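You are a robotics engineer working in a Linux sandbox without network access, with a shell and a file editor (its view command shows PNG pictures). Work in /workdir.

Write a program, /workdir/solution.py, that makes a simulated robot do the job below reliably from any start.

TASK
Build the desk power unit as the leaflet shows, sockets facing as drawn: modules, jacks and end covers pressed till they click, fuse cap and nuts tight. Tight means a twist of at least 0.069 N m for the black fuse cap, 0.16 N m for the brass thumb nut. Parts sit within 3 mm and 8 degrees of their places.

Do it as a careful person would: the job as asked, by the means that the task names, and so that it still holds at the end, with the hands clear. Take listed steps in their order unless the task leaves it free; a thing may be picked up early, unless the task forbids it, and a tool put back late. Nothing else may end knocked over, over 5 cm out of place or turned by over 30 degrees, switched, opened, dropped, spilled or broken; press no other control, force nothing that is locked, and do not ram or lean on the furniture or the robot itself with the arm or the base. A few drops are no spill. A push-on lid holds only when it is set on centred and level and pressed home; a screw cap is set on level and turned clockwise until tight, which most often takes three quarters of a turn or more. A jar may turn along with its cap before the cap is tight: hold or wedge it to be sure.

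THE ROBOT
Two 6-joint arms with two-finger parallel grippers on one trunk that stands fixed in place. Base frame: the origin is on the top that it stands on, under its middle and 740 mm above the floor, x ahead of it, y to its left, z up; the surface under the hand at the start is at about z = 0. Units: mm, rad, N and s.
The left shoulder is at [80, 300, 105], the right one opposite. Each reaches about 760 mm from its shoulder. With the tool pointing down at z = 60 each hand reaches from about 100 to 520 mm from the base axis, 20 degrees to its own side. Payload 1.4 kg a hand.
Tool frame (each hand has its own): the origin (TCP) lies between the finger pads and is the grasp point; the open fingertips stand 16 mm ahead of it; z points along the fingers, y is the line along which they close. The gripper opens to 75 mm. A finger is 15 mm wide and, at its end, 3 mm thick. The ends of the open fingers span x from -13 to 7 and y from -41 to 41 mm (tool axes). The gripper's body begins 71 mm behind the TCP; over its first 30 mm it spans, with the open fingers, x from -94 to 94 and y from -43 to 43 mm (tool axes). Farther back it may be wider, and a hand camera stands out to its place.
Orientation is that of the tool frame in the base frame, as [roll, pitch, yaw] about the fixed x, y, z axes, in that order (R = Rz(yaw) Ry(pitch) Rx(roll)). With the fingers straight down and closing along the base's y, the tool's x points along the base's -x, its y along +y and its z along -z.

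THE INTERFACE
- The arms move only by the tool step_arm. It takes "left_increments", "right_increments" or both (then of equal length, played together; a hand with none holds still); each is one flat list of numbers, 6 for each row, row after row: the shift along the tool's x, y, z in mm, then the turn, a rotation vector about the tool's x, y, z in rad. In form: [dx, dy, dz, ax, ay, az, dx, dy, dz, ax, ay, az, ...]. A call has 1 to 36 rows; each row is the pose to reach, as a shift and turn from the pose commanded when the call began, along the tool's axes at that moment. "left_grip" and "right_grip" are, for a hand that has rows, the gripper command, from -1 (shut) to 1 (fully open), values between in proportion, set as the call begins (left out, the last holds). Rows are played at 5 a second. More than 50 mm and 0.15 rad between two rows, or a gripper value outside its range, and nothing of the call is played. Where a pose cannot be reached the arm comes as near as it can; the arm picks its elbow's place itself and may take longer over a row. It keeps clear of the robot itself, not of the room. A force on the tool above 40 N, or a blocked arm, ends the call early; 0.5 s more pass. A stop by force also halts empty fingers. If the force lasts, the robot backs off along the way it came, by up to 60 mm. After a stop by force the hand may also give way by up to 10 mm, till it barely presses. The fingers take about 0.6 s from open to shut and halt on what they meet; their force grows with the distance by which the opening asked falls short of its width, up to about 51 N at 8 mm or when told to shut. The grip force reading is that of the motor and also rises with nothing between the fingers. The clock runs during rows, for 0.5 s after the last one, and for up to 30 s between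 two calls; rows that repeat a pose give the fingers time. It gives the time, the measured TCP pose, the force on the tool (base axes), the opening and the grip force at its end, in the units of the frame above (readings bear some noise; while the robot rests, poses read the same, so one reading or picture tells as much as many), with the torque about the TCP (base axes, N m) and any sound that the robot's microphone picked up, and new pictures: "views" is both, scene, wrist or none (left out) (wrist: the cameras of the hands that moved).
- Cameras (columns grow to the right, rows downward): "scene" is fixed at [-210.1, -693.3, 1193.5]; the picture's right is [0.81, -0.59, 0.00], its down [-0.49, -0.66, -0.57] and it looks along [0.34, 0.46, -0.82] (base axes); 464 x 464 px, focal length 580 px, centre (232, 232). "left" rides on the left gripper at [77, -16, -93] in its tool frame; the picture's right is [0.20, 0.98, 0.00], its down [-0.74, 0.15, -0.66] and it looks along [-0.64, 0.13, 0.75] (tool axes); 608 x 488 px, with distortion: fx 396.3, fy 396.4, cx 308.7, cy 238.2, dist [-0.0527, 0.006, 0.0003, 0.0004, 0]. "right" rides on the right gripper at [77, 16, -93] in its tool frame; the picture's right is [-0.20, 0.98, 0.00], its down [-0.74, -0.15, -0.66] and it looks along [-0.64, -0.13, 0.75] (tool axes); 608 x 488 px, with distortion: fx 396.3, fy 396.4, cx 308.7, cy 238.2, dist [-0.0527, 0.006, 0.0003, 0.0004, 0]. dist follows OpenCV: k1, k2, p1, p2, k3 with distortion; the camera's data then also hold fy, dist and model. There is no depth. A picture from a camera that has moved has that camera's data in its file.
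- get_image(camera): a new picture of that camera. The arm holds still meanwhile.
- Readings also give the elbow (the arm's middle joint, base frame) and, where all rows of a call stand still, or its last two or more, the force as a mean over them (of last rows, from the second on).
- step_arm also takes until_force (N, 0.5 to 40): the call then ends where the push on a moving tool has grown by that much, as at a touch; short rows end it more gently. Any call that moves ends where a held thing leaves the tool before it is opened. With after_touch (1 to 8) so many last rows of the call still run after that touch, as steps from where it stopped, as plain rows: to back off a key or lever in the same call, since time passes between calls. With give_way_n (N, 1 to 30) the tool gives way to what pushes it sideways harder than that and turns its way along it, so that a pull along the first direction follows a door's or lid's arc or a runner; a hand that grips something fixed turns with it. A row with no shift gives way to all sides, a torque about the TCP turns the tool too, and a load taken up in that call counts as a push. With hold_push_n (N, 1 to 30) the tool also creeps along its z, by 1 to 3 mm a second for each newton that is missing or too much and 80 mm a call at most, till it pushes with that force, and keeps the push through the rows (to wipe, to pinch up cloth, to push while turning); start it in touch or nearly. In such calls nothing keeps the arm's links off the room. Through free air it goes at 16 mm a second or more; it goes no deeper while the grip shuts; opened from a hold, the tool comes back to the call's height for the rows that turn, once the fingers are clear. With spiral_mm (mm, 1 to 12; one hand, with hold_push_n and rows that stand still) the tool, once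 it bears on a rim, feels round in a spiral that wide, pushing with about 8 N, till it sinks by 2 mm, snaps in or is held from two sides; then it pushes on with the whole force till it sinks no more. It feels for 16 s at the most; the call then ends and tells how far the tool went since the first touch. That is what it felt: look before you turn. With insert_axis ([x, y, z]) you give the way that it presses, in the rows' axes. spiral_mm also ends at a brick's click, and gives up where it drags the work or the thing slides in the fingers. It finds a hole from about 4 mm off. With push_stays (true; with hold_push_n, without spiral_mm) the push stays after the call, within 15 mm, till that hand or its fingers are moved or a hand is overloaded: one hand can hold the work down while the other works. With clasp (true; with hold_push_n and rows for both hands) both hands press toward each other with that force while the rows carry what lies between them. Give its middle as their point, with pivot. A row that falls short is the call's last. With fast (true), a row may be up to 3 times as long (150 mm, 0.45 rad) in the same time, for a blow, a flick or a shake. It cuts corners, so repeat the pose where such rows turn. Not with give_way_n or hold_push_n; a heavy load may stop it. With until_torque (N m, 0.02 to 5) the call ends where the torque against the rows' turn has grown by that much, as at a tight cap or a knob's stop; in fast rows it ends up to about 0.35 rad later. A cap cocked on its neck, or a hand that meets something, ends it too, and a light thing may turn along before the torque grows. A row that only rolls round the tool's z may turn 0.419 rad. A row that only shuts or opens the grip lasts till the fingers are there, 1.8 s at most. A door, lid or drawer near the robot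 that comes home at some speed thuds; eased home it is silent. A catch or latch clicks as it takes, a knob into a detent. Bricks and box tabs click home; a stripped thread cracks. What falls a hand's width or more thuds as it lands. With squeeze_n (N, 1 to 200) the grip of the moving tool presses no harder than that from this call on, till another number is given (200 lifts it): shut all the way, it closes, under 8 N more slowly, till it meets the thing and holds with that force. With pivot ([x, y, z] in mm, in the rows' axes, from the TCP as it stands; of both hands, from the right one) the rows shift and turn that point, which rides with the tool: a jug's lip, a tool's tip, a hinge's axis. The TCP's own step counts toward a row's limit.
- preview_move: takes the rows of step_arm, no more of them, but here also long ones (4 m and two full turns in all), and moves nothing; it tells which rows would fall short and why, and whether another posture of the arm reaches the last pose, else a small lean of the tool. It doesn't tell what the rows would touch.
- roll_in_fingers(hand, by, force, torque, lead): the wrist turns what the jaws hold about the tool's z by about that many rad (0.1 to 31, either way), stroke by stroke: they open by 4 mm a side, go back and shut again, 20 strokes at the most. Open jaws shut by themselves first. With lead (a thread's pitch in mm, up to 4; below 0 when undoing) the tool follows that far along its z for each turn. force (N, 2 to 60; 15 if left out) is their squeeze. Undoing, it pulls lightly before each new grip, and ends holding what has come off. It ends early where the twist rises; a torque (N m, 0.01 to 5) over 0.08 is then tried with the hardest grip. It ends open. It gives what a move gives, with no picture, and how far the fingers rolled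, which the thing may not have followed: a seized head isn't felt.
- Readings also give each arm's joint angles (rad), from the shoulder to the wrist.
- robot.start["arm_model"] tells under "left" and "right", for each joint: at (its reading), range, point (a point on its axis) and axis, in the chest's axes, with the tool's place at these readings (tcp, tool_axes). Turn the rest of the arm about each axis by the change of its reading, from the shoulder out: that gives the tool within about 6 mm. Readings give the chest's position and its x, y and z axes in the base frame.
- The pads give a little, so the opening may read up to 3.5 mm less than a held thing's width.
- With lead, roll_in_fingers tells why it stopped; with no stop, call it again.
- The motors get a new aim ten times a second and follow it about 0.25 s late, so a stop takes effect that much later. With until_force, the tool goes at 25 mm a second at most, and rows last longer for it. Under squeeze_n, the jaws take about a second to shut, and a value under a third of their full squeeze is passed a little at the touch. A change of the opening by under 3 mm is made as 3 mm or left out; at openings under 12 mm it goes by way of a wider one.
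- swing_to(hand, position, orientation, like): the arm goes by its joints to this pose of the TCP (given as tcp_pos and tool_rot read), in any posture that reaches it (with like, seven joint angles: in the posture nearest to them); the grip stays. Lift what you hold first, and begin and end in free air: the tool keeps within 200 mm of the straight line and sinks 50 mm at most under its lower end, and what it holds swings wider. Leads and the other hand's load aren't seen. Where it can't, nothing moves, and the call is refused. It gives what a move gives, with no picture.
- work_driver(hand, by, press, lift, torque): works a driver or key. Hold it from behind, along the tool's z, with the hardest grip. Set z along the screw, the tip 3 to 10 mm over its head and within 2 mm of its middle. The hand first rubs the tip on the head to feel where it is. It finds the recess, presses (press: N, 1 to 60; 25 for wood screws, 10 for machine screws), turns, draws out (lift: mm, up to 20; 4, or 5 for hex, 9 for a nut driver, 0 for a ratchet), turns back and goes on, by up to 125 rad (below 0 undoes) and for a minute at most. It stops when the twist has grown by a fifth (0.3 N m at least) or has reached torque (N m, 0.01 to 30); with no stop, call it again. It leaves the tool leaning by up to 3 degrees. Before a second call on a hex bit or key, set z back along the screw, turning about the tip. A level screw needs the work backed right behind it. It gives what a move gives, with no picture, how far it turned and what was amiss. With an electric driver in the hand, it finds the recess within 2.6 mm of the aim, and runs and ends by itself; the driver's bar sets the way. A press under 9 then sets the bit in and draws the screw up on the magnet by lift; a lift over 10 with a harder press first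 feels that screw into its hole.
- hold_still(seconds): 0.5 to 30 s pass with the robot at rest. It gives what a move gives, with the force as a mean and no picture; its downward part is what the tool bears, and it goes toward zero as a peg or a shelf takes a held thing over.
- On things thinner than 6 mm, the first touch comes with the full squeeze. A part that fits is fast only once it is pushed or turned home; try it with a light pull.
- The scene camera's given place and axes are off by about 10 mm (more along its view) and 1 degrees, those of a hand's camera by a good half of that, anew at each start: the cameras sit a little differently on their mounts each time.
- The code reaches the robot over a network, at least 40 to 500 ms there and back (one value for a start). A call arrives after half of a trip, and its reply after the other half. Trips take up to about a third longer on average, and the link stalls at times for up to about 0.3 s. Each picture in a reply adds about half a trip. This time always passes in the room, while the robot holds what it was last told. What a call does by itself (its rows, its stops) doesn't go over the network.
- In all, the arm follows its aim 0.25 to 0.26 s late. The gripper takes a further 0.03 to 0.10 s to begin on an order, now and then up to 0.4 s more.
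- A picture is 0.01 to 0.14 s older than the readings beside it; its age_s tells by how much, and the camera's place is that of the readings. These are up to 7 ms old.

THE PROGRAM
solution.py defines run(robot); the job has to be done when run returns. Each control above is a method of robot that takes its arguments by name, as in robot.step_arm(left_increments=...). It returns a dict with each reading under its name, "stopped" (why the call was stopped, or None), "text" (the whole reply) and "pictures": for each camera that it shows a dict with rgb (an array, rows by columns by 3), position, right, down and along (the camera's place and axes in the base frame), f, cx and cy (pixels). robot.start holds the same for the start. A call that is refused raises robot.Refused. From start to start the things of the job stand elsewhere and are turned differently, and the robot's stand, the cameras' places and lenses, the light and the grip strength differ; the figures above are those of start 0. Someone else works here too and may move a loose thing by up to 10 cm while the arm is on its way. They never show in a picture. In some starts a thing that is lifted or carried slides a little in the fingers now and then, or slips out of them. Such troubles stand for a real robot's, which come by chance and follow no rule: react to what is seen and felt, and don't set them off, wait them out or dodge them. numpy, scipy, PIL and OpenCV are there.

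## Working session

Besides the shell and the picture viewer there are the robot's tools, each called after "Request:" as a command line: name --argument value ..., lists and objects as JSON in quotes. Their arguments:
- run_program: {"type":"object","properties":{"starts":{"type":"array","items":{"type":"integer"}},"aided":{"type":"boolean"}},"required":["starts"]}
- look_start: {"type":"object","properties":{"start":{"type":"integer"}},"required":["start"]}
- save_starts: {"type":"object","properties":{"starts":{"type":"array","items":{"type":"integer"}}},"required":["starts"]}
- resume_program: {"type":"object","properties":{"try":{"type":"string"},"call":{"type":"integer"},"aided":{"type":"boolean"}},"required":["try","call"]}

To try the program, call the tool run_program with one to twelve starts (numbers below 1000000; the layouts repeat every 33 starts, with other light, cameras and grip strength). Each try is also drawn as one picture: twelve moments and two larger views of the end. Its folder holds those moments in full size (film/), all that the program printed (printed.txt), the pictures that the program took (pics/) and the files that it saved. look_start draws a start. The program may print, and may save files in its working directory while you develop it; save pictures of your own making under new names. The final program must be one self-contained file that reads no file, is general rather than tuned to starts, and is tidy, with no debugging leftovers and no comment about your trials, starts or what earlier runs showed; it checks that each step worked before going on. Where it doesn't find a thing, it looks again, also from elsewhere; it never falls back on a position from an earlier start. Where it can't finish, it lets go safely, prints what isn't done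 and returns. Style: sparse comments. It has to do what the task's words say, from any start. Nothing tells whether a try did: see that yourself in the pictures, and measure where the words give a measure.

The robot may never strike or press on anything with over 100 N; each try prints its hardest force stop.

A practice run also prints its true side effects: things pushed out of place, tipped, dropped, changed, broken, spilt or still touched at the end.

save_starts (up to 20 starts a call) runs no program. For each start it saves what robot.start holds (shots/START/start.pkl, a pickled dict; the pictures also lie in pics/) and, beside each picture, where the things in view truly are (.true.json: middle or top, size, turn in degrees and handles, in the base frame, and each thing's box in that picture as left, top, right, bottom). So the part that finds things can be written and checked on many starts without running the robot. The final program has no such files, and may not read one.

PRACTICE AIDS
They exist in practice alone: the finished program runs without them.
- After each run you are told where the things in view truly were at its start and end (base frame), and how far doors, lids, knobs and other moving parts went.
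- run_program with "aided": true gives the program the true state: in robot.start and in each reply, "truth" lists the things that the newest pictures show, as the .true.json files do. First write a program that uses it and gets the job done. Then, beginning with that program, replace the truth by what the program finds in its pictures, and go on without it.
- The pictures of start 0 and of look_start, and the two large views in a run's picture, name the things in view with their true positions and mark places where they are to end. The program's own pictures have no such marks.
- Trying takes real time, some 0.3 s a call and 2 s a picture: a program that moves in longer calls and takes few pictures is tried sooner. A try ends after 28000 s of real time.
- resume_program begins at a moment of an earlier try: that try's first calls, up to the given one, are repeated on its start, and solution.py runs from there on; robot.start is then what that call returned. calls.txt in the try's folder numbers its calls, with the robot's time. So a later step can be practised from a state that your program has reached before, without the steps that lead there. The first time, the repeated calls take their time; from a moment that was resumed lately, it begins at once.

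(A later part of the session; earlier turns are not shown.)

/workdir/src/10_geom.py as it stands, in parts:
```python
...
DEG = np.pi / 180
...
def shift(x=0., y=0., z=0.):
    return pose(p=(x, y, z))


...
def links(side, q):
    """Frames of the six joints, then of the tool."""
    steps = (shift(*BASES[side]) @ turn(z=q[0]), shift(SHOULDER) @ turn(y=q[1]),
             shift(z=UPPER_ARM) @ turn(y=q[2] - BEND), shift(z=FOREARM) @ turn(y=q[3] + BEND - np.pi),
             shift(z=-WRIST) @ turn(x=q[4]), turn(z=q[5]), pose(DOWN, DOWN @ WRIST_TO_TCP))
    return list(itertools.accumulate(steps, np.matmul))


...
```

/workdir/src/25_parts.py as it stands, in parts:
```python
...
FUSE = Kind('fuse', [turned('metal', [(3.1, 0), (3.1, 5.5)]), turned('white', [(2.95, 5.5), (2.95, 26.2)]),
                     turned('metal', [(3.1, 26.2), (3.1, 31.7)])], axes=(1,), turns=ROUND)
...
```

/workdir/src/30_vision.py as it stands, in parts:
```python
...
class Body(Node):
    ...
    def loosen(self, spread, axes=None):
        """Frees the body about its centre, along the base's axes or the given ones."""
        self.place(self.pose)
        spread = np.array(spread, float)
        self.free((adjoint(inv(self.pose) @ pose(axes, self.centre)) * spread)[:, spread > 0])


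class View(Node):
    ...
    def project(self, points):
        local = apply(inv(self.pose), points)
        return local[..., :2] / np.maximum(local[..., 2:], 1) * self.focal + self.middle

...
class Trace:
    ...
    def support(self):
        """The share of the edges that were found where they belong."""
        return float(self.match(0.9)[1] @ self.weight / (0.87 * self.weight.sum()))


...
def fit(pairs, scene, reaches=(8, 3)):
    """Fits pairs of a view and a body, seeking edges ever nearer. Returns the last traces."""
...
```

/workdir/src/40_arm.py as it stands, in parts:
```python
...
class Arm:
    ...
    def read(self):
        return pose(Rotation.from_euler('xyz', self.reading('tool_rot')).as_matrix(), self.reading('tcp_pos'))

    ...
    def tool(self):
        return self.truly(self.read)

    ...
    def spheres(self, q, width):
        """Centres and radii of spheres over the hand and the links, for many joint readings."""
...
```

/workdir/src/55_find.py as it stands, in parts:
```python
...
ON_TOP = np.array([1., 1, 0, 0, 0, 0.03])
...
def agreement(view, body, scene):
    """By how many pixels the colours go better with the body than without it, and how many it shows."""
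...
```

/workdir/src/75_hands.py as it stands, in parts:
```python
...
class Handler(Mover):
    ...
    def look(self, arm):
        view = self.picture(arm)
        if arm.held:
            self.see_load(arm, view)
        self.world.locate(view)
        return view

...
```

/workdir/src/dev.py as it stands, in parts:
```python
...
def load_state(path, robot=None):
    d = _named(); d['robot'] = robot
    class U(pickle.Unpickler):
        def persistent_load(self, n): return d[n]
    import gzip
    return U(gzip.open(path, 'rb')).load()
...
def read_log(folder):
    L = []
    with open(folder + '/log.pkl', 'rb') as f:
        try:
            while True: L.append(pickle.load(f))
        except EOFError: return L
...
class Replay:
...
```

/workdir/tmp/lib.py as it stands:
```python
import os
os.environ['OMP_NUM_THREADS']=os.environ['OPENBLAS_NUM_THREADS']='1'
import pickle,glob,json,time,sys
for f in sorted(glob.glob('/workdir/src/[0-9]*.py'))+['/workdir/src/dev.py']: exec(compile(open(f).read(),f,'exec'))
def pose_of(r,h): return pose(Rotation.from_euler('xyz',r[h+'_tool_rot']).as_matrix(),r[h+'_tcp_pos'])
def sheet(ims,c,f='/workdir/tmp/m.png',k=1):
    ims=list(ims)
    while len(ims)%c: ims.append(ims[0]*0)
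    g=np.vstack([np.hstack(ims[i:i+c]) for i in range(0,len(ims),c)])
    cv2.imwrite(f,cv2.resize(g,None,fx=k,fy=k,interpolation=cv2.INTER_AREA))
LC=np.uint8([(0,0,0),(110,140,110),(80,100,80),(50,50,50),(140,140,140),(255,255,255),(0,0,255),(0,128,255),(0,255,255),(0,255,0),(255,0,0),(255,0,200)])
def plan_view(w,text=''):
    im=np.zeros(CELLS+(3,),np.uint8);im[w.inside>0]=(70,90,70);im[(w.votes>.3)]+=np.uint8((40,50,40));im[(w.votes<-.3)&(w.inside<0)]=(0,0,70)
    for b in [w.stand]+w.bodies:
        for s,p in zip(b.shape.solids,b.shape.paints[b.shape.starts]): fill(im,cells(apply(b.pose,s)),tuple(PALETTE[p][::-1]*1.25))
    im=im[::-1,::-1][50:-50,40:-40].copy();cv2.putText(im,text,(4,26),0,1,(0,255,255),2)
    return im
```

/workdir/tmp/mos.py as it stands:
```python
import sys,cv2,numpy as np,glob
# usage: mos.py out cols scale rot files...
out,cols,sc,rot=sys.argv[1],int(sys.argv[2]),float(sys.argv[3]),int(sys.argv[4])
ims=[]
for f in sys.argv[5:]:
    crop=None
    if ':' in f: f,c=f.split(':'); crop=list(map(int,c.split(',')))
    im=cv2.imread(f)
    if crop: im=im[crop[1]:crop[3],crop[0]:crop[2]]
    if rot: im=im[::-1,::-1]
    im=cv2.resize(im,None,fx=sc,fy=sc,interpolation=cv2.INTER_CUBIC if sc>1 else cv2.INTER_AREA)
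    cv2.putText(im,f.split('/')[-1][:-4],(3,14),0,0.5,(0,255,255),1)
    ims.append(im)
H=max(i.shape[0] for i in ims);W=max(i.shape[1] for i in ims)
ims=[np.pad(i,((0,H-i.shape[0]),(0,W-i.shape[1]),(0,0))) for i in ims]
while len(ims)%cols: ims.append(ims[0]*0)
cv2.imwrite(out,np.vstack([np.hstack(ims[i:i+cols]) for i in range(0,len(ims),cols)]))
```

Request:
resume_program --try "010_start11" --call 90

```text
start 11: the program ran to its end; ended at 558 s after 107 calls; force stops 1, the hardest at 45 N; side effects: none; picture: runs/011_start11/film.png
truly, at the start (base frame, mm): cartridge fuse middle [423.0, -176.0, 21.0], turned -93.0 degrees; fascia frame middle [379.0, 162.0, 9.0], turned -88.0 degrees; black switch module middle [182.0, 231.0, 11.0], turned -127.0 degrees; yellow fuse module middle [245.0, 518.0, 23.0], turned -102.0 degrees; white socket module middle [188.0, 445.0, 20.0], turned -125.0 degrees; white socket module middle [371.0, 426.0, 20.0], turned -74.0 degrees; white socket module middle [298.0, 433.0, 20.0], turned -89.0 degrees; red socket module middle [555.0, 457.0, 20.0], turned 127.0 degrees; grey charger module middle [334.0, 549.0, 11.0], turned -65.0 degrees; black data module middle [209.0, -192.0, 20.0], turned -52.0 degrees; blue number module middle [302.0, -279.0, 11.0], turned -104.0 degrees; blue data jack middle [70.0, 91.0, 7.0], turned -47.0 degrees; green data jack middle [476.0, -202.0, 7.0], turned -179.0 degrees; orange data jack middle [464.0, 37.0, 7.0], turned -38.0 degrees; purple data jack middle [513.0, -145.0, 7.0], turned -148.0 degrees; black fuse cap middle [404.0, -245.0, 10.0], turned 79.0 degrees
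truly, at the end (base frame, mm): cartridge fuse middle [160.0, 21.0, 16.0], turned -89.0 degrees; fascia frame middle [379.0, 162.0, 9.0], turned -88.0 degrees; black switch module middle [182.0, 231.0, 11.0], turned -127.0 degrees; yellow fuse module middle [284.0, 294.0, 29.0], turned -91.0 degrees; white socket module middle [188.0, 445.0, 20.0], turned -125.0 degrees; white socket module middle [371.0, 426.0, 20.0], turned -74.0 degrees; white socket module middle [284.0, 261.0, 26.0], turned -90.0 degrees; red socket module middle [555.0, 457.0, 20.0], turned 127.0 degrees; grey charger module middle [334.0, 549.0, 11.0], turned -65.0 degrees; black data module middle [284.0, 35.0, 26.0], turned -90.0 degrees; blue number module middle [302.0, -279.0, 11.0], turned -104.0 degrees; blue data jack middle [70.0, 91.0, 7.0], turned -47.0 degrees; green data jack middle [476.0, -202.0, 7.0], turned -179.0 degrees; orange data jack middle [284.0, 25.0, 42.0], turned 90.0 degrees; purple data jack middle [284.0, 4.0, 42.0], turned 90.0 degrees; black fuse cap middle [404.0, -245.0, 10.0], turned 79.0 degrees
Failed('the fuse could not be taken as it is needed')
```

```bash
cd /workdir; cut -c1-250 runs/011_start11/trace.txt | grep -v ' load gap\| look ' | head -150
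```

```text
resume /workdir/runs/010_start11/ck_90.pkl 0.9
  91 glide [283.9  34.8  72.8] miss [-0.1 -0.3 -0.1] [-0.3  0.1  0.1] F [2.5, 2.6, 0.7]
  92 d0 [283.6  34.6  70.4] lag [ 0.3  0.4 -2.5  0.1 -0.  -0.2] F [2.4, 3.5, 7.2] M [-0.01, 0.01, -0.02] gap 32.5
  93 d2 [283.6  34.6  70. ] lag [ 0.2  0.5 -4.1 -0.  -0.  -0.2] F [1.8, 2.8, 9.5] M [-0.05, 0.15, -0.01] gap 32.5
  94 d4 [283.2  34.5  69.7] lag [ 0.1  0.8 -5.8  0.1 -0.  -0.2] F [2.2, 3.8, 12.0] M [-0.09, 0.2, 0.0] gap 32.5
  95 d6 [283.7  34.   69.3] lag [ 0.5  0.3 -7.5  0.1 -0.1 -0.1] F [2.4, 4.3, 16.3] M [-0.12, 0.31, -0.02] gap 32.5
  96 d8 [283.8  34.1  69.2] lag [ 0.3  0.2 -9.4  0.2 -0.2 -0.1] F [2.3, 2.7, 17.5] M [-0.1, 0.28, -0.01] gap 32.5
  97 d10 [283.6  34.   68.1] lag [  0.2   0.3 -10.3   0.3  -0.3  -0.1] F [1.5, 2.5, 18.6] M [-0.07, 0.25, 0.02] gap 32.5
  98 d12 [283.8  34.   67.3] lag [  0.2   0.1 -11.5   0.3  -0.5  -0.1] F [0.8, 2.6, 22.8] M [-0.06, 0.35, -0.04] gap 32.5
  99 d14 [283.4  33.8  66.3] lag [  0.3   0.6 -12.5   0.3  -0.5  -0.1] F [1.0, 1.7, 23.7] M [-0.08, 0.26, -0.02] gap 32.5
   [100] heard: snap
  100 d16 [284.1  35.1  62.3] lag [ -0.9  -0.1 -10.5   0.4  -0.7  -0.1] F [0.0, -0.1, 18.7] M [0.02, 0.24, -0.02] gap 32.5
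  101 glide [284.2  34.9  88.4] miss [ 0.1 -0.2  0.5] [0.2 0.3 0. ] F [-3.4, -3.0, -1.6]
  101 HEIGHT data module 1.4 sup 0.96 [1.4 0.4 1.4] slack [ 1.34  0.57 -1.16 -0.14  0.19 -0.27]
  102 wait (2, 33) {} moved [0.1 0.  0. ] gap 32.5 0.1 F [-1.6, -3.9, -0.5]
  103 glide [284.1  34.2  66.2] miss [ 0.  -0.9  0.9] [0.3 0.7 0.3] F [0.1, -1.7, 1.3]
  104 wait (20,) {'hold_push_n': 30} moved [-1.2 -2.6 -9.7] gap 32.5 0.0 F [1.5, 3.4, 31.2]
  105 glide [285.3  34.4  78.1] miss [ 1.2 -0.7 -7.1] [ 0.1 -0.1  0.2] F [-1.8, -3.0, -0.9]
  105 HEIGHT data module 0.2 sup 0.96 [0.8 0.4 0.2] slack [ 1.59  0.2  -0.1   0.1  -0.3  -0.16]
== checkpoint 105 data t=306.3 cpu=3 mem=130
 take purple jack at [ 514. -145.    7.] up 0.0 right tilt -8 w 31 cost 2.7 via [[196.0, -120.0], [40.0, 540.0]]
  106 inspect purple jack True [ 0.    0.    0.    0.01  0.   -0.  ] purple jack 1.27
  107 glide [ 513.  -142.7   19.7] miss [-0.1  1.  -0.3] [0.3 0.4 0.1] F [2.9, 0.5, 0.4]
  108 wait (5, 0) {'squeeze_n': 30} moved [ 1.  -0.2 -0.5] gap 30.2 26.1 F [-4.9, -0.7, -0.5]
  109 glide [ 514.6 -142.4   62. ] miss [ 0.6  0.5 -2.3] [-0.1  0.4 -0. ] F [2.4, 0.3, -1.2]
 put [ 196. -120.    7.] up 0.0 tilt -8
  111 glide [ 179.6 -122.7   20.3] miss [0.1 0.2 0.4] [-0.1  0.2 -0.2] F [0.2, -1.0, 1.8]
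  113 glide [ 180.6 -122.2   64.4] miss [ 0.9  0.5 -1. ] [ 0. -0. -0.] F [0.2, 0.2, -1.8]
 take purple jack at [ 180. -120.    7.] up 0.0 left tilt -45 w 17 cost 1.4 via [[40.0, 540.0]]
  115 inspect purple jack True [ 0.   -0.02 -0.02 -0.03  0.    0.  ] purple jack 1.15
  116 glide [ 170.9 -119.7   19.8] miss [ 0.1 -0.5  2. ] [-0.2  0.3  0.1] F [0.0, 0.0, 1.7]
  117 glide [ 170.2 -119.4   19.2] miss [-0.7 -0.2  1.4] [-0.2  0.3  0.1] F [-1.0, -0.1, 1.6]
  118 glide [ 170.7 -119.    18.3] miss [-0.2  0.2  0.5] [-0.  -0.1 -0. ] F [-0.7, 0.2, 1.0]
  119 wait (5, 0) {'squeeze_n': 30} moved [ 0.8 -0.5 -0.1] gap 15.8 26.4 F [0.0, -0.4, 0.3]
  120 glide [ 172.  -120.1   61.8] miss [ 0.5 -0.6 -1.4] [0.1 0.  0.1] F [0.5, 0.8, -1.0]
 put [ 40. 540.   0.] up 1.0 tilt 38
  122 glide [ 28.2 541.   29.6] miss [-0.7  0.1  0.3] [-0.2 -0.2  0.3] F [0.5, -0.2, 1.8]
  124 glide [ 28.1 540.6  73. ] miss [ 0.  -0.6 -1.4] [ 0.   0.  -0.1] F [-1.8, 0.5, -0.8]
 take purple jack at [ 39. 540.  16.] up 1.0 left tilt 0 w 15 cost 0.0 via []
  125 inspect purple jack True [-0.   -0.    0.    0.    0.   -0.11] purple jack 1.09
  126 glide [ 38.5 540.1  28.8] miss [-0.1  0.  -0.2] [-0.1 -0.1  0.3] F [1.0, -0.4, 2.2]
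  127 wait (5, 0) {'squeeze_n': 30} moved [-0.3 -0.1 -0.2] gap 14.0 28.2 F [0.3, -0.8, 0.5]
  128 glide [ 38.  540.3  72. ] miss [-0.2  0.3 -1.6] [-0.1  0.   0. ] F [0.7, 0.6, -1.9]
  130 glide [283.2   2.8  77. ] miss [-0.7  0.1 -0.1] [-0.2  0.1 -0.2] F [-1.4, 0.7, -1.0]
  131 glide [284.1   2.7  69.5] miss [ 0.  -0.   0.7] [-0.1 -0.   0.1] F [0.5, -1.4, 0.7]
  132 glide [284.4   2.3  63.1] miss [ 0.  -0.5  0.5] [-0.   0.2  0. ] F [2.2, -3.0, 3.3]
  134 glide [284.6   2.   92.3] miss [ 0.4 -0.6 -1. ] [ 0.  -0.1  0. ] F [-1.0, 0.1, -1.5]
  134 HEIGHT purple jack -0.9 sup 0.9 [ 0.3  0.1 -0.9] slack [ 0.02 -0.36  0.47 -0.13 -0.18 -0.01]
== checkpoint 134 purple jack in t=386.6 cpu=10 mem=134
  136 glide [284.4   3.9  76.8] miss [0.3 0.5 0.7] [ 0.1 -0.2  0.2] F [0.9, -0.3, 0.1]
   [137] heard: snap
  137 wait (20,) {'hold_push_n': 30} moved [ -1.    3.5 -10.6] gap 9.8 0.5 F [-3.1, -2.7, 30.8]
  138 glide [285.1   3.2  91.1] miss [ 1.  -0.3 -4.9] [ 0.1 -0.4  0.1] F [-2.5, 3.2, -1.2]
  138 HEIGHT purple jack -0.8 sup 0.96 [-0.1  0.  -0.8] slack [-1.5  -1.07 -0.45 -0.07  0.34  0.04]
== checkpoint 138 purple jack t=398.5 cpu=10 mem=134
 take orange jack at [465.  37.   7.] up 0.0 left tilt 30 w 31 cost 3.5 via [[48.0, 553.0], [40.0, 540.0]]
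  139 inspect orange jack False [ 0.   -0.22  1.93  1.15  0.   -0.  ] white socket 1.33
 take orange jack at [456. -18.   7.] up 0.0 left tilt -37 w 17 cost 3.2 via [[53.0, 548.0], [40.0, 540.0]]
  140 inspect orange jack True [ 0.    0.02  0.    0.04  0.   -0.  ] orange jack 1.21
  141 glide [447.6 -11.3  20.1] miss [-0.5 -0.   0.4] [ 0.4 -0.2 -0.2] F [0.6, 1.1, 0.8]
  142 wait (5, 0) {'squeeze_n': 30} moved [-0.1 -0.6 -0.7] gap 16.0 26.1 F [0.6, -1.5, 1.9]
  143 glide [446.6 -12.9  62. ] miss [-1.  -0.9 -2.4] [ 0.1  0.1 -0.1] F [2.8, -1.4, 0.2]
 put [ 53. 548.   7.] up 0.0 tilt -37
  145 glide [ 30.7 533.9  19.9] miss [-0.1 -0.   0.1] [-0.2  0.1 -0. ] F [0.6, 0.1, 1.4]
  147 glide [ 31.2 533.9  63.8] miss [ 0.5  0.  -1.1] [ 0.  -0.  -0.2] F [-0.1, -0.8, -0.9]
 take orange jack at [ 40. 540.   7.] up 0.0 left tilt 45 w 17 cost 1.5 via [[40.0, 540.0]]
  148 inspect orange jack True [ 0.    0.02 -0.01  0.07  0.   -0.  ] orange jack 1.3
   [149] stopped in row 7 (left hand): the force on the tool passed its limit at 45 N (the readings are from after the stop); the commanded pose is now the measured one
trying again: the left arm was stopped: stopped in row 7 (left hand): the force on the tool passed its limit at 45 N (the readings are from after the stop); the commanded pose is now the measured one
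  150 glide [ 31.4 535.   76.4] miss [ 0.3  0.2 -0.1] [ 0.1  0.1 -0.4] F [-1.3, -0.8, -1.5]
 take orange jack at [ 40. 540.   7.] up 0.0 left tilt -45 w 17 cost 1.6 via [[40.0, 540.0]]
  151 inspect orange jack True [ 0.   -0.02  0.   -0.03  0.    0.  ] orange jack 1.15
  152 glide [ 29.7 534.6  18.2] miss [-0.1  0.1  0.4] [-0.2  0.2 -0.5] F [0.2, -0.2, 1.2]
  153 wait (5, 0) {'squeeze_n': 30} moved [ 0.5 -0.5 -0.1] gap 16.0 27.3 F [-0.1, 0.0, -0.9]
  154 glide [ 30.4 534.   62.5] miss [ 0.2 -0.1 -0.6] [ 0.  0. -0.] F [-0.3, 0.5, -1.0]
 put [ 40. 540.   0.] up 1.0 tilt 38
  156 glide [ 29.8 541.2  30.9] miss [0.4 0.3 1. ] [ 0.  -0.1 -0.3] F [0.2, -0.6, 1.3]
  157 glide [ 29.5 540.4  29.3] miss [ 0.2 -0.4 -0.3] [-0.1 -0.1 -0.3] F [0.1, 1.2, 1.0]
  159 glide [ 29.  540.6  72.8] miss [-0.3  0.7 -1.3] [ 0.  0. -0.] F [0.1, 0.4, -0.9]
 take orange jack at [ 40. 539.  16.] up 1.0 left tilt 0 w 17 cost 0.2 via []
  160 inspect orange jack True [-0.01  0.01  0.    0.    0.   -0.11] orange jack 1.26
  161 glide [ 37.3 540.1  30.5] miss [-0.4 -0.6  0.5] [-0.3  0.2  0.3] F [0.5, -0.6, 0.5]
  162 wait (5, 0) {'squeeze_n': 30} moved [ 0.1 -0.3 -0.3] gap 16.0 27.6 F [0.0, -2.3, 0.0]
  163 glide [ 37.3 539.6  73.9] miss [-0.1 -0.3 -1.3] [-0.3  0.1  0.1] F [0.4, -0.5, -1.1]
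  165 glide [282.9  24.6  79.1] miss [-0.6  0.3  0.3] [0.2 0.4 0. ] F [-0.5, -1.2, 0.7]
  166 glide [283.1  23.6  71. ] miss [-0.3 -1.  -0.3] [-0.   0.1  0. ] F [-0.5, -0.6, 1.7]
  167 glide [283.   23.5  65.4] miss [-0.6 -0.2  2.3] [-0.  -0.   0.2] F [0.7, -1.5, 7.1]
  169 glide [281.9  24.   92.6] miss [-0.5 -0.2 -2.6] [-0.1 -0.  -0. ] F [0.5, -0.8, -1.3]
  169 HEIGHT orange jack 0.3 sup 0.94 [-0.1 -0.1  0.3] slack [-0.6  -0.27 -0.26 -0.03  0.34 -0.09]
== checkpoint 169 orange jack in t=488.3 cpu=17 mem=135
  170 wait (2, 10) {} moved [0.  0.6 1.6] gap 9.8 0.1 F [-1.1, 0.5, 1.0]
  171 glide [283.   24.9  77.6] miss [-1.1  0.3  0.3] [-0.5  0.2  0.1] F [-0.6, 0.1, 0.9]
   [172] heard: snap
  172 wait (20,) {'hold_push_n': 30} moved [ -0.9   3.  -10.6] gap 9.8 0.0 F [-0.6, -1.8, 29.7]
  173 glide [285.1  24.4  93.3] miss [ 1.  -0.2 -4. ] [-0.1 -0.   0.2] F [-1.9, 2.7, -0.5]
  173 HEIGHT orange jack -1.2 sup 0.97 [-0.1  0.1 -1.2] slack [-1.35 -1.17 -0.57 -0.08  0.27  0.05]
== checkpoint 173 orange jack t=498.1 cpu=17 mem=135
 take fuse at [ 424. -177.   21.] up 1.0 right tilt 0 w 6 cost 1.2 via [[160.0, 20.0]]
  175 inspect fuse True [-0.01  0.01  0.    0.    0.    0.61] fuse 1.14
  176 glide [ 424.  -176.3   36.4] miss [-0.2 -0.2  0.4] [ 0.1 -0.  -0.4] F [-3.2, -1.2, -0.1]
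  177 wait (5, 0) {'squeeze_n': 15} moved [ 0.1 -0.   0. ] gap 5.5 18.2 F [-1.2, -1.1, -0.2]
  178 glide [ 424.5 -176.2   79.7] miss [ 0.4  0.1 -1.7] [-0.   0.2 -0. ] F [0.5, -0.1, -2.1]
 put [160.  20.   0.] up 1.0 tilt 0
  180 glide [160.9  20.4  30.4] miss [ 0.7  0.2 -0.6] [-0.1 -0.2 -0. ] F [-1.7, -2.3, -0.3]
  182 glide [161.7  19.6  73.9] miss [ 0.4 -0.6 -1.2] [-0.1  0.1  0.1] F [-0.5, 1.5, -1.0]
 take fuse at [161.  20.  16.] up 1.0 left tilt 0 w 6 cost 0.1 via []
  184 inspect fuse False [ 0.04  0.01  0.    0.    0.   -8.56] white socket 1.33
 take fuse at [ 424. -176.   21.] up 1.0 right tilt 0 w 6 cost 1.2 via [[160.0, 20.0]]
  186 inspect fuse False [-2.37  0.58  0.    0.    0.   -0.03] white socket 1.33
 take fuse at [ 424. -177.   21.] up 1.0 right tilt 0 w 6 cost 1.2 via [[160.0, 20.0]]
  187 inspect fuse False [-0.14 -0.03  0.    0.    0.    0.01] fuse cap 1.38
 take fuse at [ 424. -177.   21.] up 1.0 right tilt 0 w 6 cost 1.2 via [[160.0, 20.0]]
  188 inspect fuse False [-0.11  0.02  0.    0.    0.   -0.66] fuse cap 1.38
 take fuse at [ 425. -177.   21.] up 1.0 right tilt 0 w 6 cost 1.2 via [[160.0, 20.0]]
  189 inspect fuse False [-1.98  0.5   0.    0.    0.   -0.89] fuse cap 1.38
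 take fuse at [ 425. -178.   21.] up 1.0 right tilt 0 w 6 cost 1.2 via [[160.0, 20.0]]
  190 inspect fuse False [-2.27  0.99  0.    0.    0.   -0.96] fuse cap 1.38
 take fuse at [ 425. -178.   21.] up 1.0 right tilt 0 w 6 cost 1.2 via [[160.0, 20.0]]
  191 inspect fuse False [-0.55 -0.41  0.    0.    0.   -1.33] fuse cap 1.38
 take fuse at [ 425. -178.   21.] up 1.0 right tilt 0 w 6 cost 1.2 via [[160.0, 20.0]]
  192 inspect fuse False [-2.15  1.41  0.    0.    0.    0.4 ] fuse cap 1.38
 take fuse at [ 425. -178.   21.] up 1.0 right tilt 0 w 6 cost 1.2 via [[160.0, 20.0]]
  193 inspect fuse False [-2.1   0.99  0.    0.    0.   -0.59] fuse cap 1.38
 take fuse at [ 425. -178.   21.] up 1.0 right tilt 0 w 6 cost 1.2 via [[160.0, 20.0]]
  194 inspect fuse False [-0.12 -0.03  0.    0.    0.   -1.1 ] fuse cap 1.38
 take fuse at [ 426. -178.   21.] up 1.0 right tilt 0 w 6 cost 1.2 via [[160.0, 20.0]]
  195 inspect fuse False [ 0.17  0.32  0.    0.    0.   -0.1 ] fuse cap 1.38
 take fuse at [ 426. -179.   21.] up 1.0 right tilt 0 w 6 cost 1.2 via [[160.0, 20.0]]
  196 inspect fuse False [-0.14  0.03  0.    0.    0.   -0.63] fuse cap 1.38
 take fuse at [ 426. -179.   21.] up 1.0 right tilt 0 w 6 cost 1.2 via [[160.0, 20.0]]
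  197 inspect fuse False [-0.14 -0.06  0.    0.    0.   -1.27] fuse cap 1.38
Traceback (most recent call last):
  File "solution.py", line 1913, in run
    arm, body = b.set_in(step)
                ~~~~~~~~^^^^^^
  File "solution.py", line 1684, in set_in
    arm, goal = self.fetch(kind, shift(z=half) @ self.seat(step) @ kind.twins[::1 + kind.round], step.lean)
                ~~~~~~~~~~^^^^^^^^^^^^^^^^^^^^^^^^^^^^^^^^^^^^^^^^^^^^^^^^^^^^^^^^^^^^^^^^^^^^^^^^^^^^^^^^^
  File "solution.py", line 1650, in fetch
    raise Failed(f'the {kind.name} could not be taken as it is needed')
<run_path>.Failed: the fuse could not be taken as it is needed
```

```bash
cd /workdir
python tmp/mos.py tmp/m.png 3 1 0 runs/011_start11/v120.jpg runs/011_start11/v148.jpg runs/011_start11/v184.jpg
```

```text
(no output)
```

View /workdir/tmp/m.png

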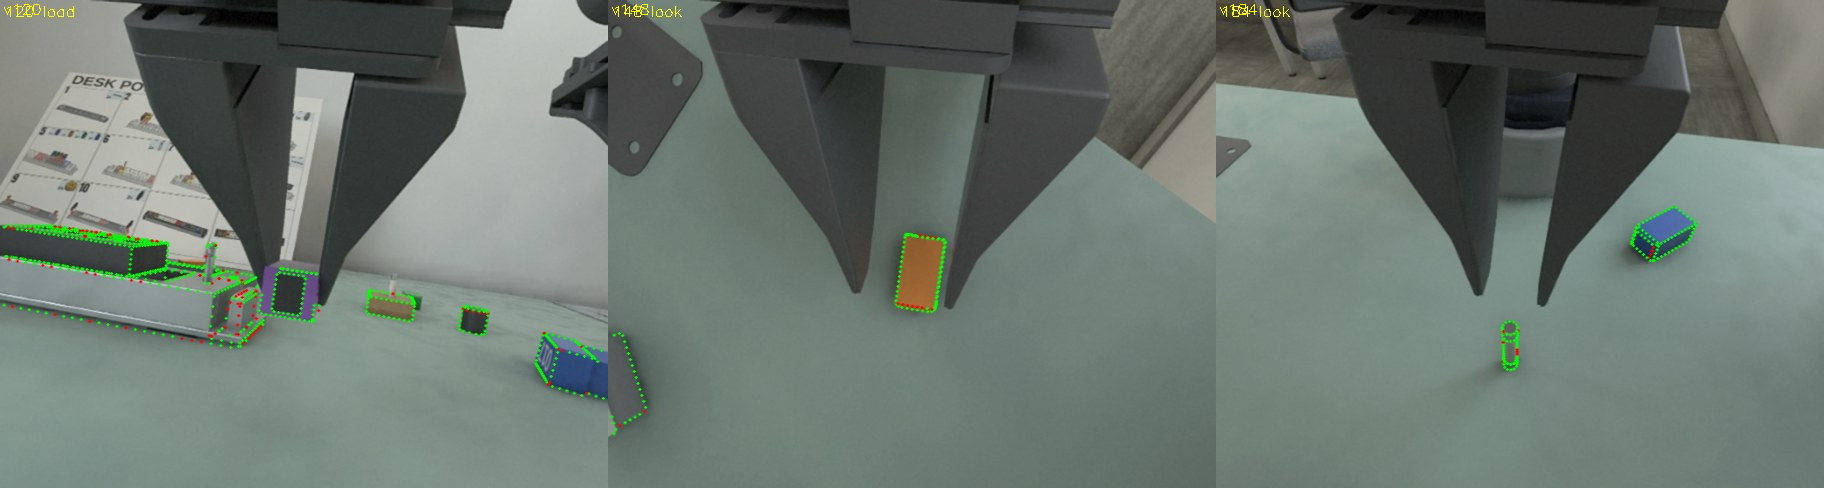

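```bash
cd /workdir; grep -A3 '^  14[89] \|^  119 ' runs/011_start11/trace.txt | cut -c1-200 | head -20; python - <<'E'
exec(open('/workdir/tmp/lib.py').read())
L={e[0]:e for e in read_log('/workdir/runs/011_start11')}
b=load_state('/workdir/runs/011_start11/ck_138.pkl'); a=b.rig.arms[0]; a.slack*=0
for n in 148,149:
    r=L[n][3]; b.rig.reply=r
    print(r['text'][:700]); print(a.tool.round(2)); q=a.joints; print(q/DEG,[F[:3,3].round() for F in links('left',q)])
    P,R=a.spheres(q[None],a.gap); i=np.argsort(P[0,:,2]-R)[:3]; print(P[0,i],R[i])
print(np.array(L[149][2]['left_increments']).reshape(-1,6))
E
```

```text
  119 wait (5, 0) {'squeeze_n': 30} moved [ 0.8 -0.5 -0.1] gap 15.8 26.4 F [0.0, -0.4, 0.3]
  120 glide [ 172.  -120.1   61.8] miss [ 0.5 -0.6 -1.4] [0.1 0.  0.1] F [0.5, 0.8, -1.0]
  120 load gap -0.9 sup 0.95 moved [ 0.29  0.78  2.22  0.34  7.12 -0.27]
 put [ 40. 540.   0.] up 1.0 tilt 38
--
  148 look l slack [-0.5   1.08  1.48  0.21 -0.22  0.4 ]
  148 inspect orange jack True [ 0.    0.02 -0.01  0.07  0.   -0.  ] orange jack 1.3
   [149] stopped in row 7 (left hand): the force on the tool passed its limit at 45 N (the readings are from after the stop); the commanded pose is now the measured one
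trying again: the left arm was stopped: stopped in row 7 (left hand): the force on the tool passed its limit at 45 N (the readings are from after the stop); the commanded pose is now the measured one
  150 glide [ 31.4 535.   76.4] miss [ 0.3  0.2 -0.1] [ 0.1  0.1 -0.4] F [-1.3, -0.8, -1.5]
time_s: 432.9
left_tcp_pos: [42.0, 535.8, 58.3]
left_tool_rot: [3.073, -0.815, 0.592]
left_wrist_force: [0.7, 1.1, 1.1]
left_moment: [-0.05, 0.02, 0.02]
left_finger_gap: 29.0
left_gripper_force: 0.1
left_joint angles: [-2.32, 0.079, 0.0, 2.403, 0.918, 0.785, 1.278]
left_elbow: [31.9, 329.9, 368.0]
right_tcp_pos: [260.1, -302.7, 116.5]
right_tool_rot: [-3.136, -0.011, -3.107]
right_wrist_force: [-0.3, -0.5, 0.4]
right_moment: [0.01, 0.04, 0.02]
right_finger_gap: 43.2
right_gripper_force: 0.0
right_joint angles: [-0.002, -0.096, 0.0, 1.953, 1.295, 1.576, -0.037]
right_elbow: [54.9, -300.0, 368.0]
left joints allow a turn about the tool's z of: [3.665, -0.698]
chest position: [0.0, -0.0, 105.2]
[[  0.61   0.5    0.61  31.37]
 [  0.35  -0.87   0.35 534.11]
 [  0.71   0.    -0.71  57.2 ]
 [  0.     0.     0.     1.  ]]
[132.89   4.55 137.58  52.68 -44.95  73.18] [array([ 60., 300., 105.]), array([ 46., 315., 105.]), array([ 32., 330., 368.]), array([-102.,  475.,  212.]), array([-90., 461., 140.]), array([-90., 461., 140.]), array([ 42., 536.,  58.])]
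[[-91.78 517.45  56.95]
 [-79.79 496.66  57.02]
 [-67.8  475.87  57.1 ]] [17. 17. 17.]
time_s: 435.6
left_tcp_pos: [40.7, 536.9, 34.3]
left_tool_rot: [3.011, -0.838, 0.651]
left_wrist_force: [0.4, 2.2, 2.9]
left_moment: [-0.38, 0.5, -0.14]
left_finger_gap: 28.8
left_gripper_force: 0.0
left_joint angles: [-2.328, 0.192, 0.0, 2.424, 0.829, 0.768, 1.276]
left_elbow: [12.0, 351.1, 364.1]
right_tcp_pos: [260.1, -302.8, 116.5]
right_tool_rot: [-3.136, -0.011, -3.107]
right_wrist_force: [-1.1, -0.6, -0.8]
right_moment: [0.0, 0.0, 0.02]
right_finger_gap: 43.2
right_gripper_force: 0.0
right_joint angles: [-0.002, -0.096, 0.0, 1.953, 1.295, 1.576, -0.037]
right_elbow: [54.9, -300.0, 368.0]
left joints allow a turn about the tool's z of: [3.665, -0.698]
chest position: [0.0, -0.0, 105.2]
[[  0.58   0.51   0.64  29.79]
 [  0.38  -0.86   0.34 535.35]
 [  0.72   0.04  -0.69  32.87]
 [  0.     0.     0.     1.  ]]
[133.42  10.97 138.87  47.58 -45.96  73.11] [array([ 60., 300., 105.]), array([ 46., 315., 105.]), array([ 12., 351., 364.]), array([-109.,  478.,  183.]), array([-93., 462., 112.]), array([-93., 462., 112.]), array([ 41., 537.,  34.])]
[[-92.92 517.08  27.74]
 [-80.69 496.45  28.77]
 [-68.46 475.83  29.8 ]] [17. 17. 17.]
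[[ -3.31  -0.28   2.89  -0.     0.     0.  ]
 [ -9.94  -0.83   8.67  -0.01   0.     0.  ]
 [-16.44  -1.71  14.54  -0.01   0.     0.  ]
 [-22.89  -2.45  20.48  -0.01   0.     0.  ]
 [-27.36  -2.64  24.73  -0.01   0.     0.  ]
 [-29.59  -2.74  26.85  -0.01   0.     0.  ]
 [-29.59  -2.74  26.85  -0.01   0.     0.  ]]
```

```bash
cd /workdir; cat >> tmp/lib.py <<'E'
def at_call(run,ck,n):
    """state of a checkpoint with the reply of call n"""
    b=load_state(f'/workdir/runs/{run}/ck_{ck}.pkl'); b.rig.robot=Replay('/workdir/runs/'+run,n); b.rig.reply=b.rig.robot.start
    for a in b.rig.arms: a.slack=np.zeros(6); a.command=a.read
    return b
E
python - <<'E'
exec(open('/workdir/tmp/lib.py').read())
ims=[]
for n,ai,at in (184,0,shift(161,20,0)),(175,1,shift(424,-177,5.2)),(178,1,shift(424,-177,50)),(186,1,shift(424,-177,5.2)):
    b=at_call('011_start11',173,n); a=b.rig.arms[ai]; v=b.look(a)
    f=Body(FUSE,at); f.loosen(4*ON_TOP); T=fit([(v,f)],b.world.bodies,(12,6,3)); print(T[0].support(),agreement(v,f,b.world.bodies))
    x,y=v.project(f.centre).astype(int); w=np.s_[max(y-70,0):y+70,x-50:x+50]
    ims+=[cv2.resize(i[w][::-1,::-1],(300,420),interpolation=cv2.INTER_NEAREST) for i in (v.rgb[...,::-1],LC[v.labels])]
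sheet(ims,4)
E
```

```text
  184 look l slack [-0.45 -0.4  -0.22  0.17 -0.09  0.02]
0.8566721513746096 [-188.  512.]
  175 look r slack [ 0.54 -0.69  0.66 -0.03  0.13 -0.11]
0.9080435895497972 [443. 526.]
  178 look r slack [-0.04 -0.44  1.2  -0.02  0.16 -0.1 ]
0.9584009672083438 [207.91 231.9 ]
  186 look r slack [ 0.04 -0.71  0.7  -0.02  0.09 -0.05]
0.2805805410915549 [  6.6 534. ]
```

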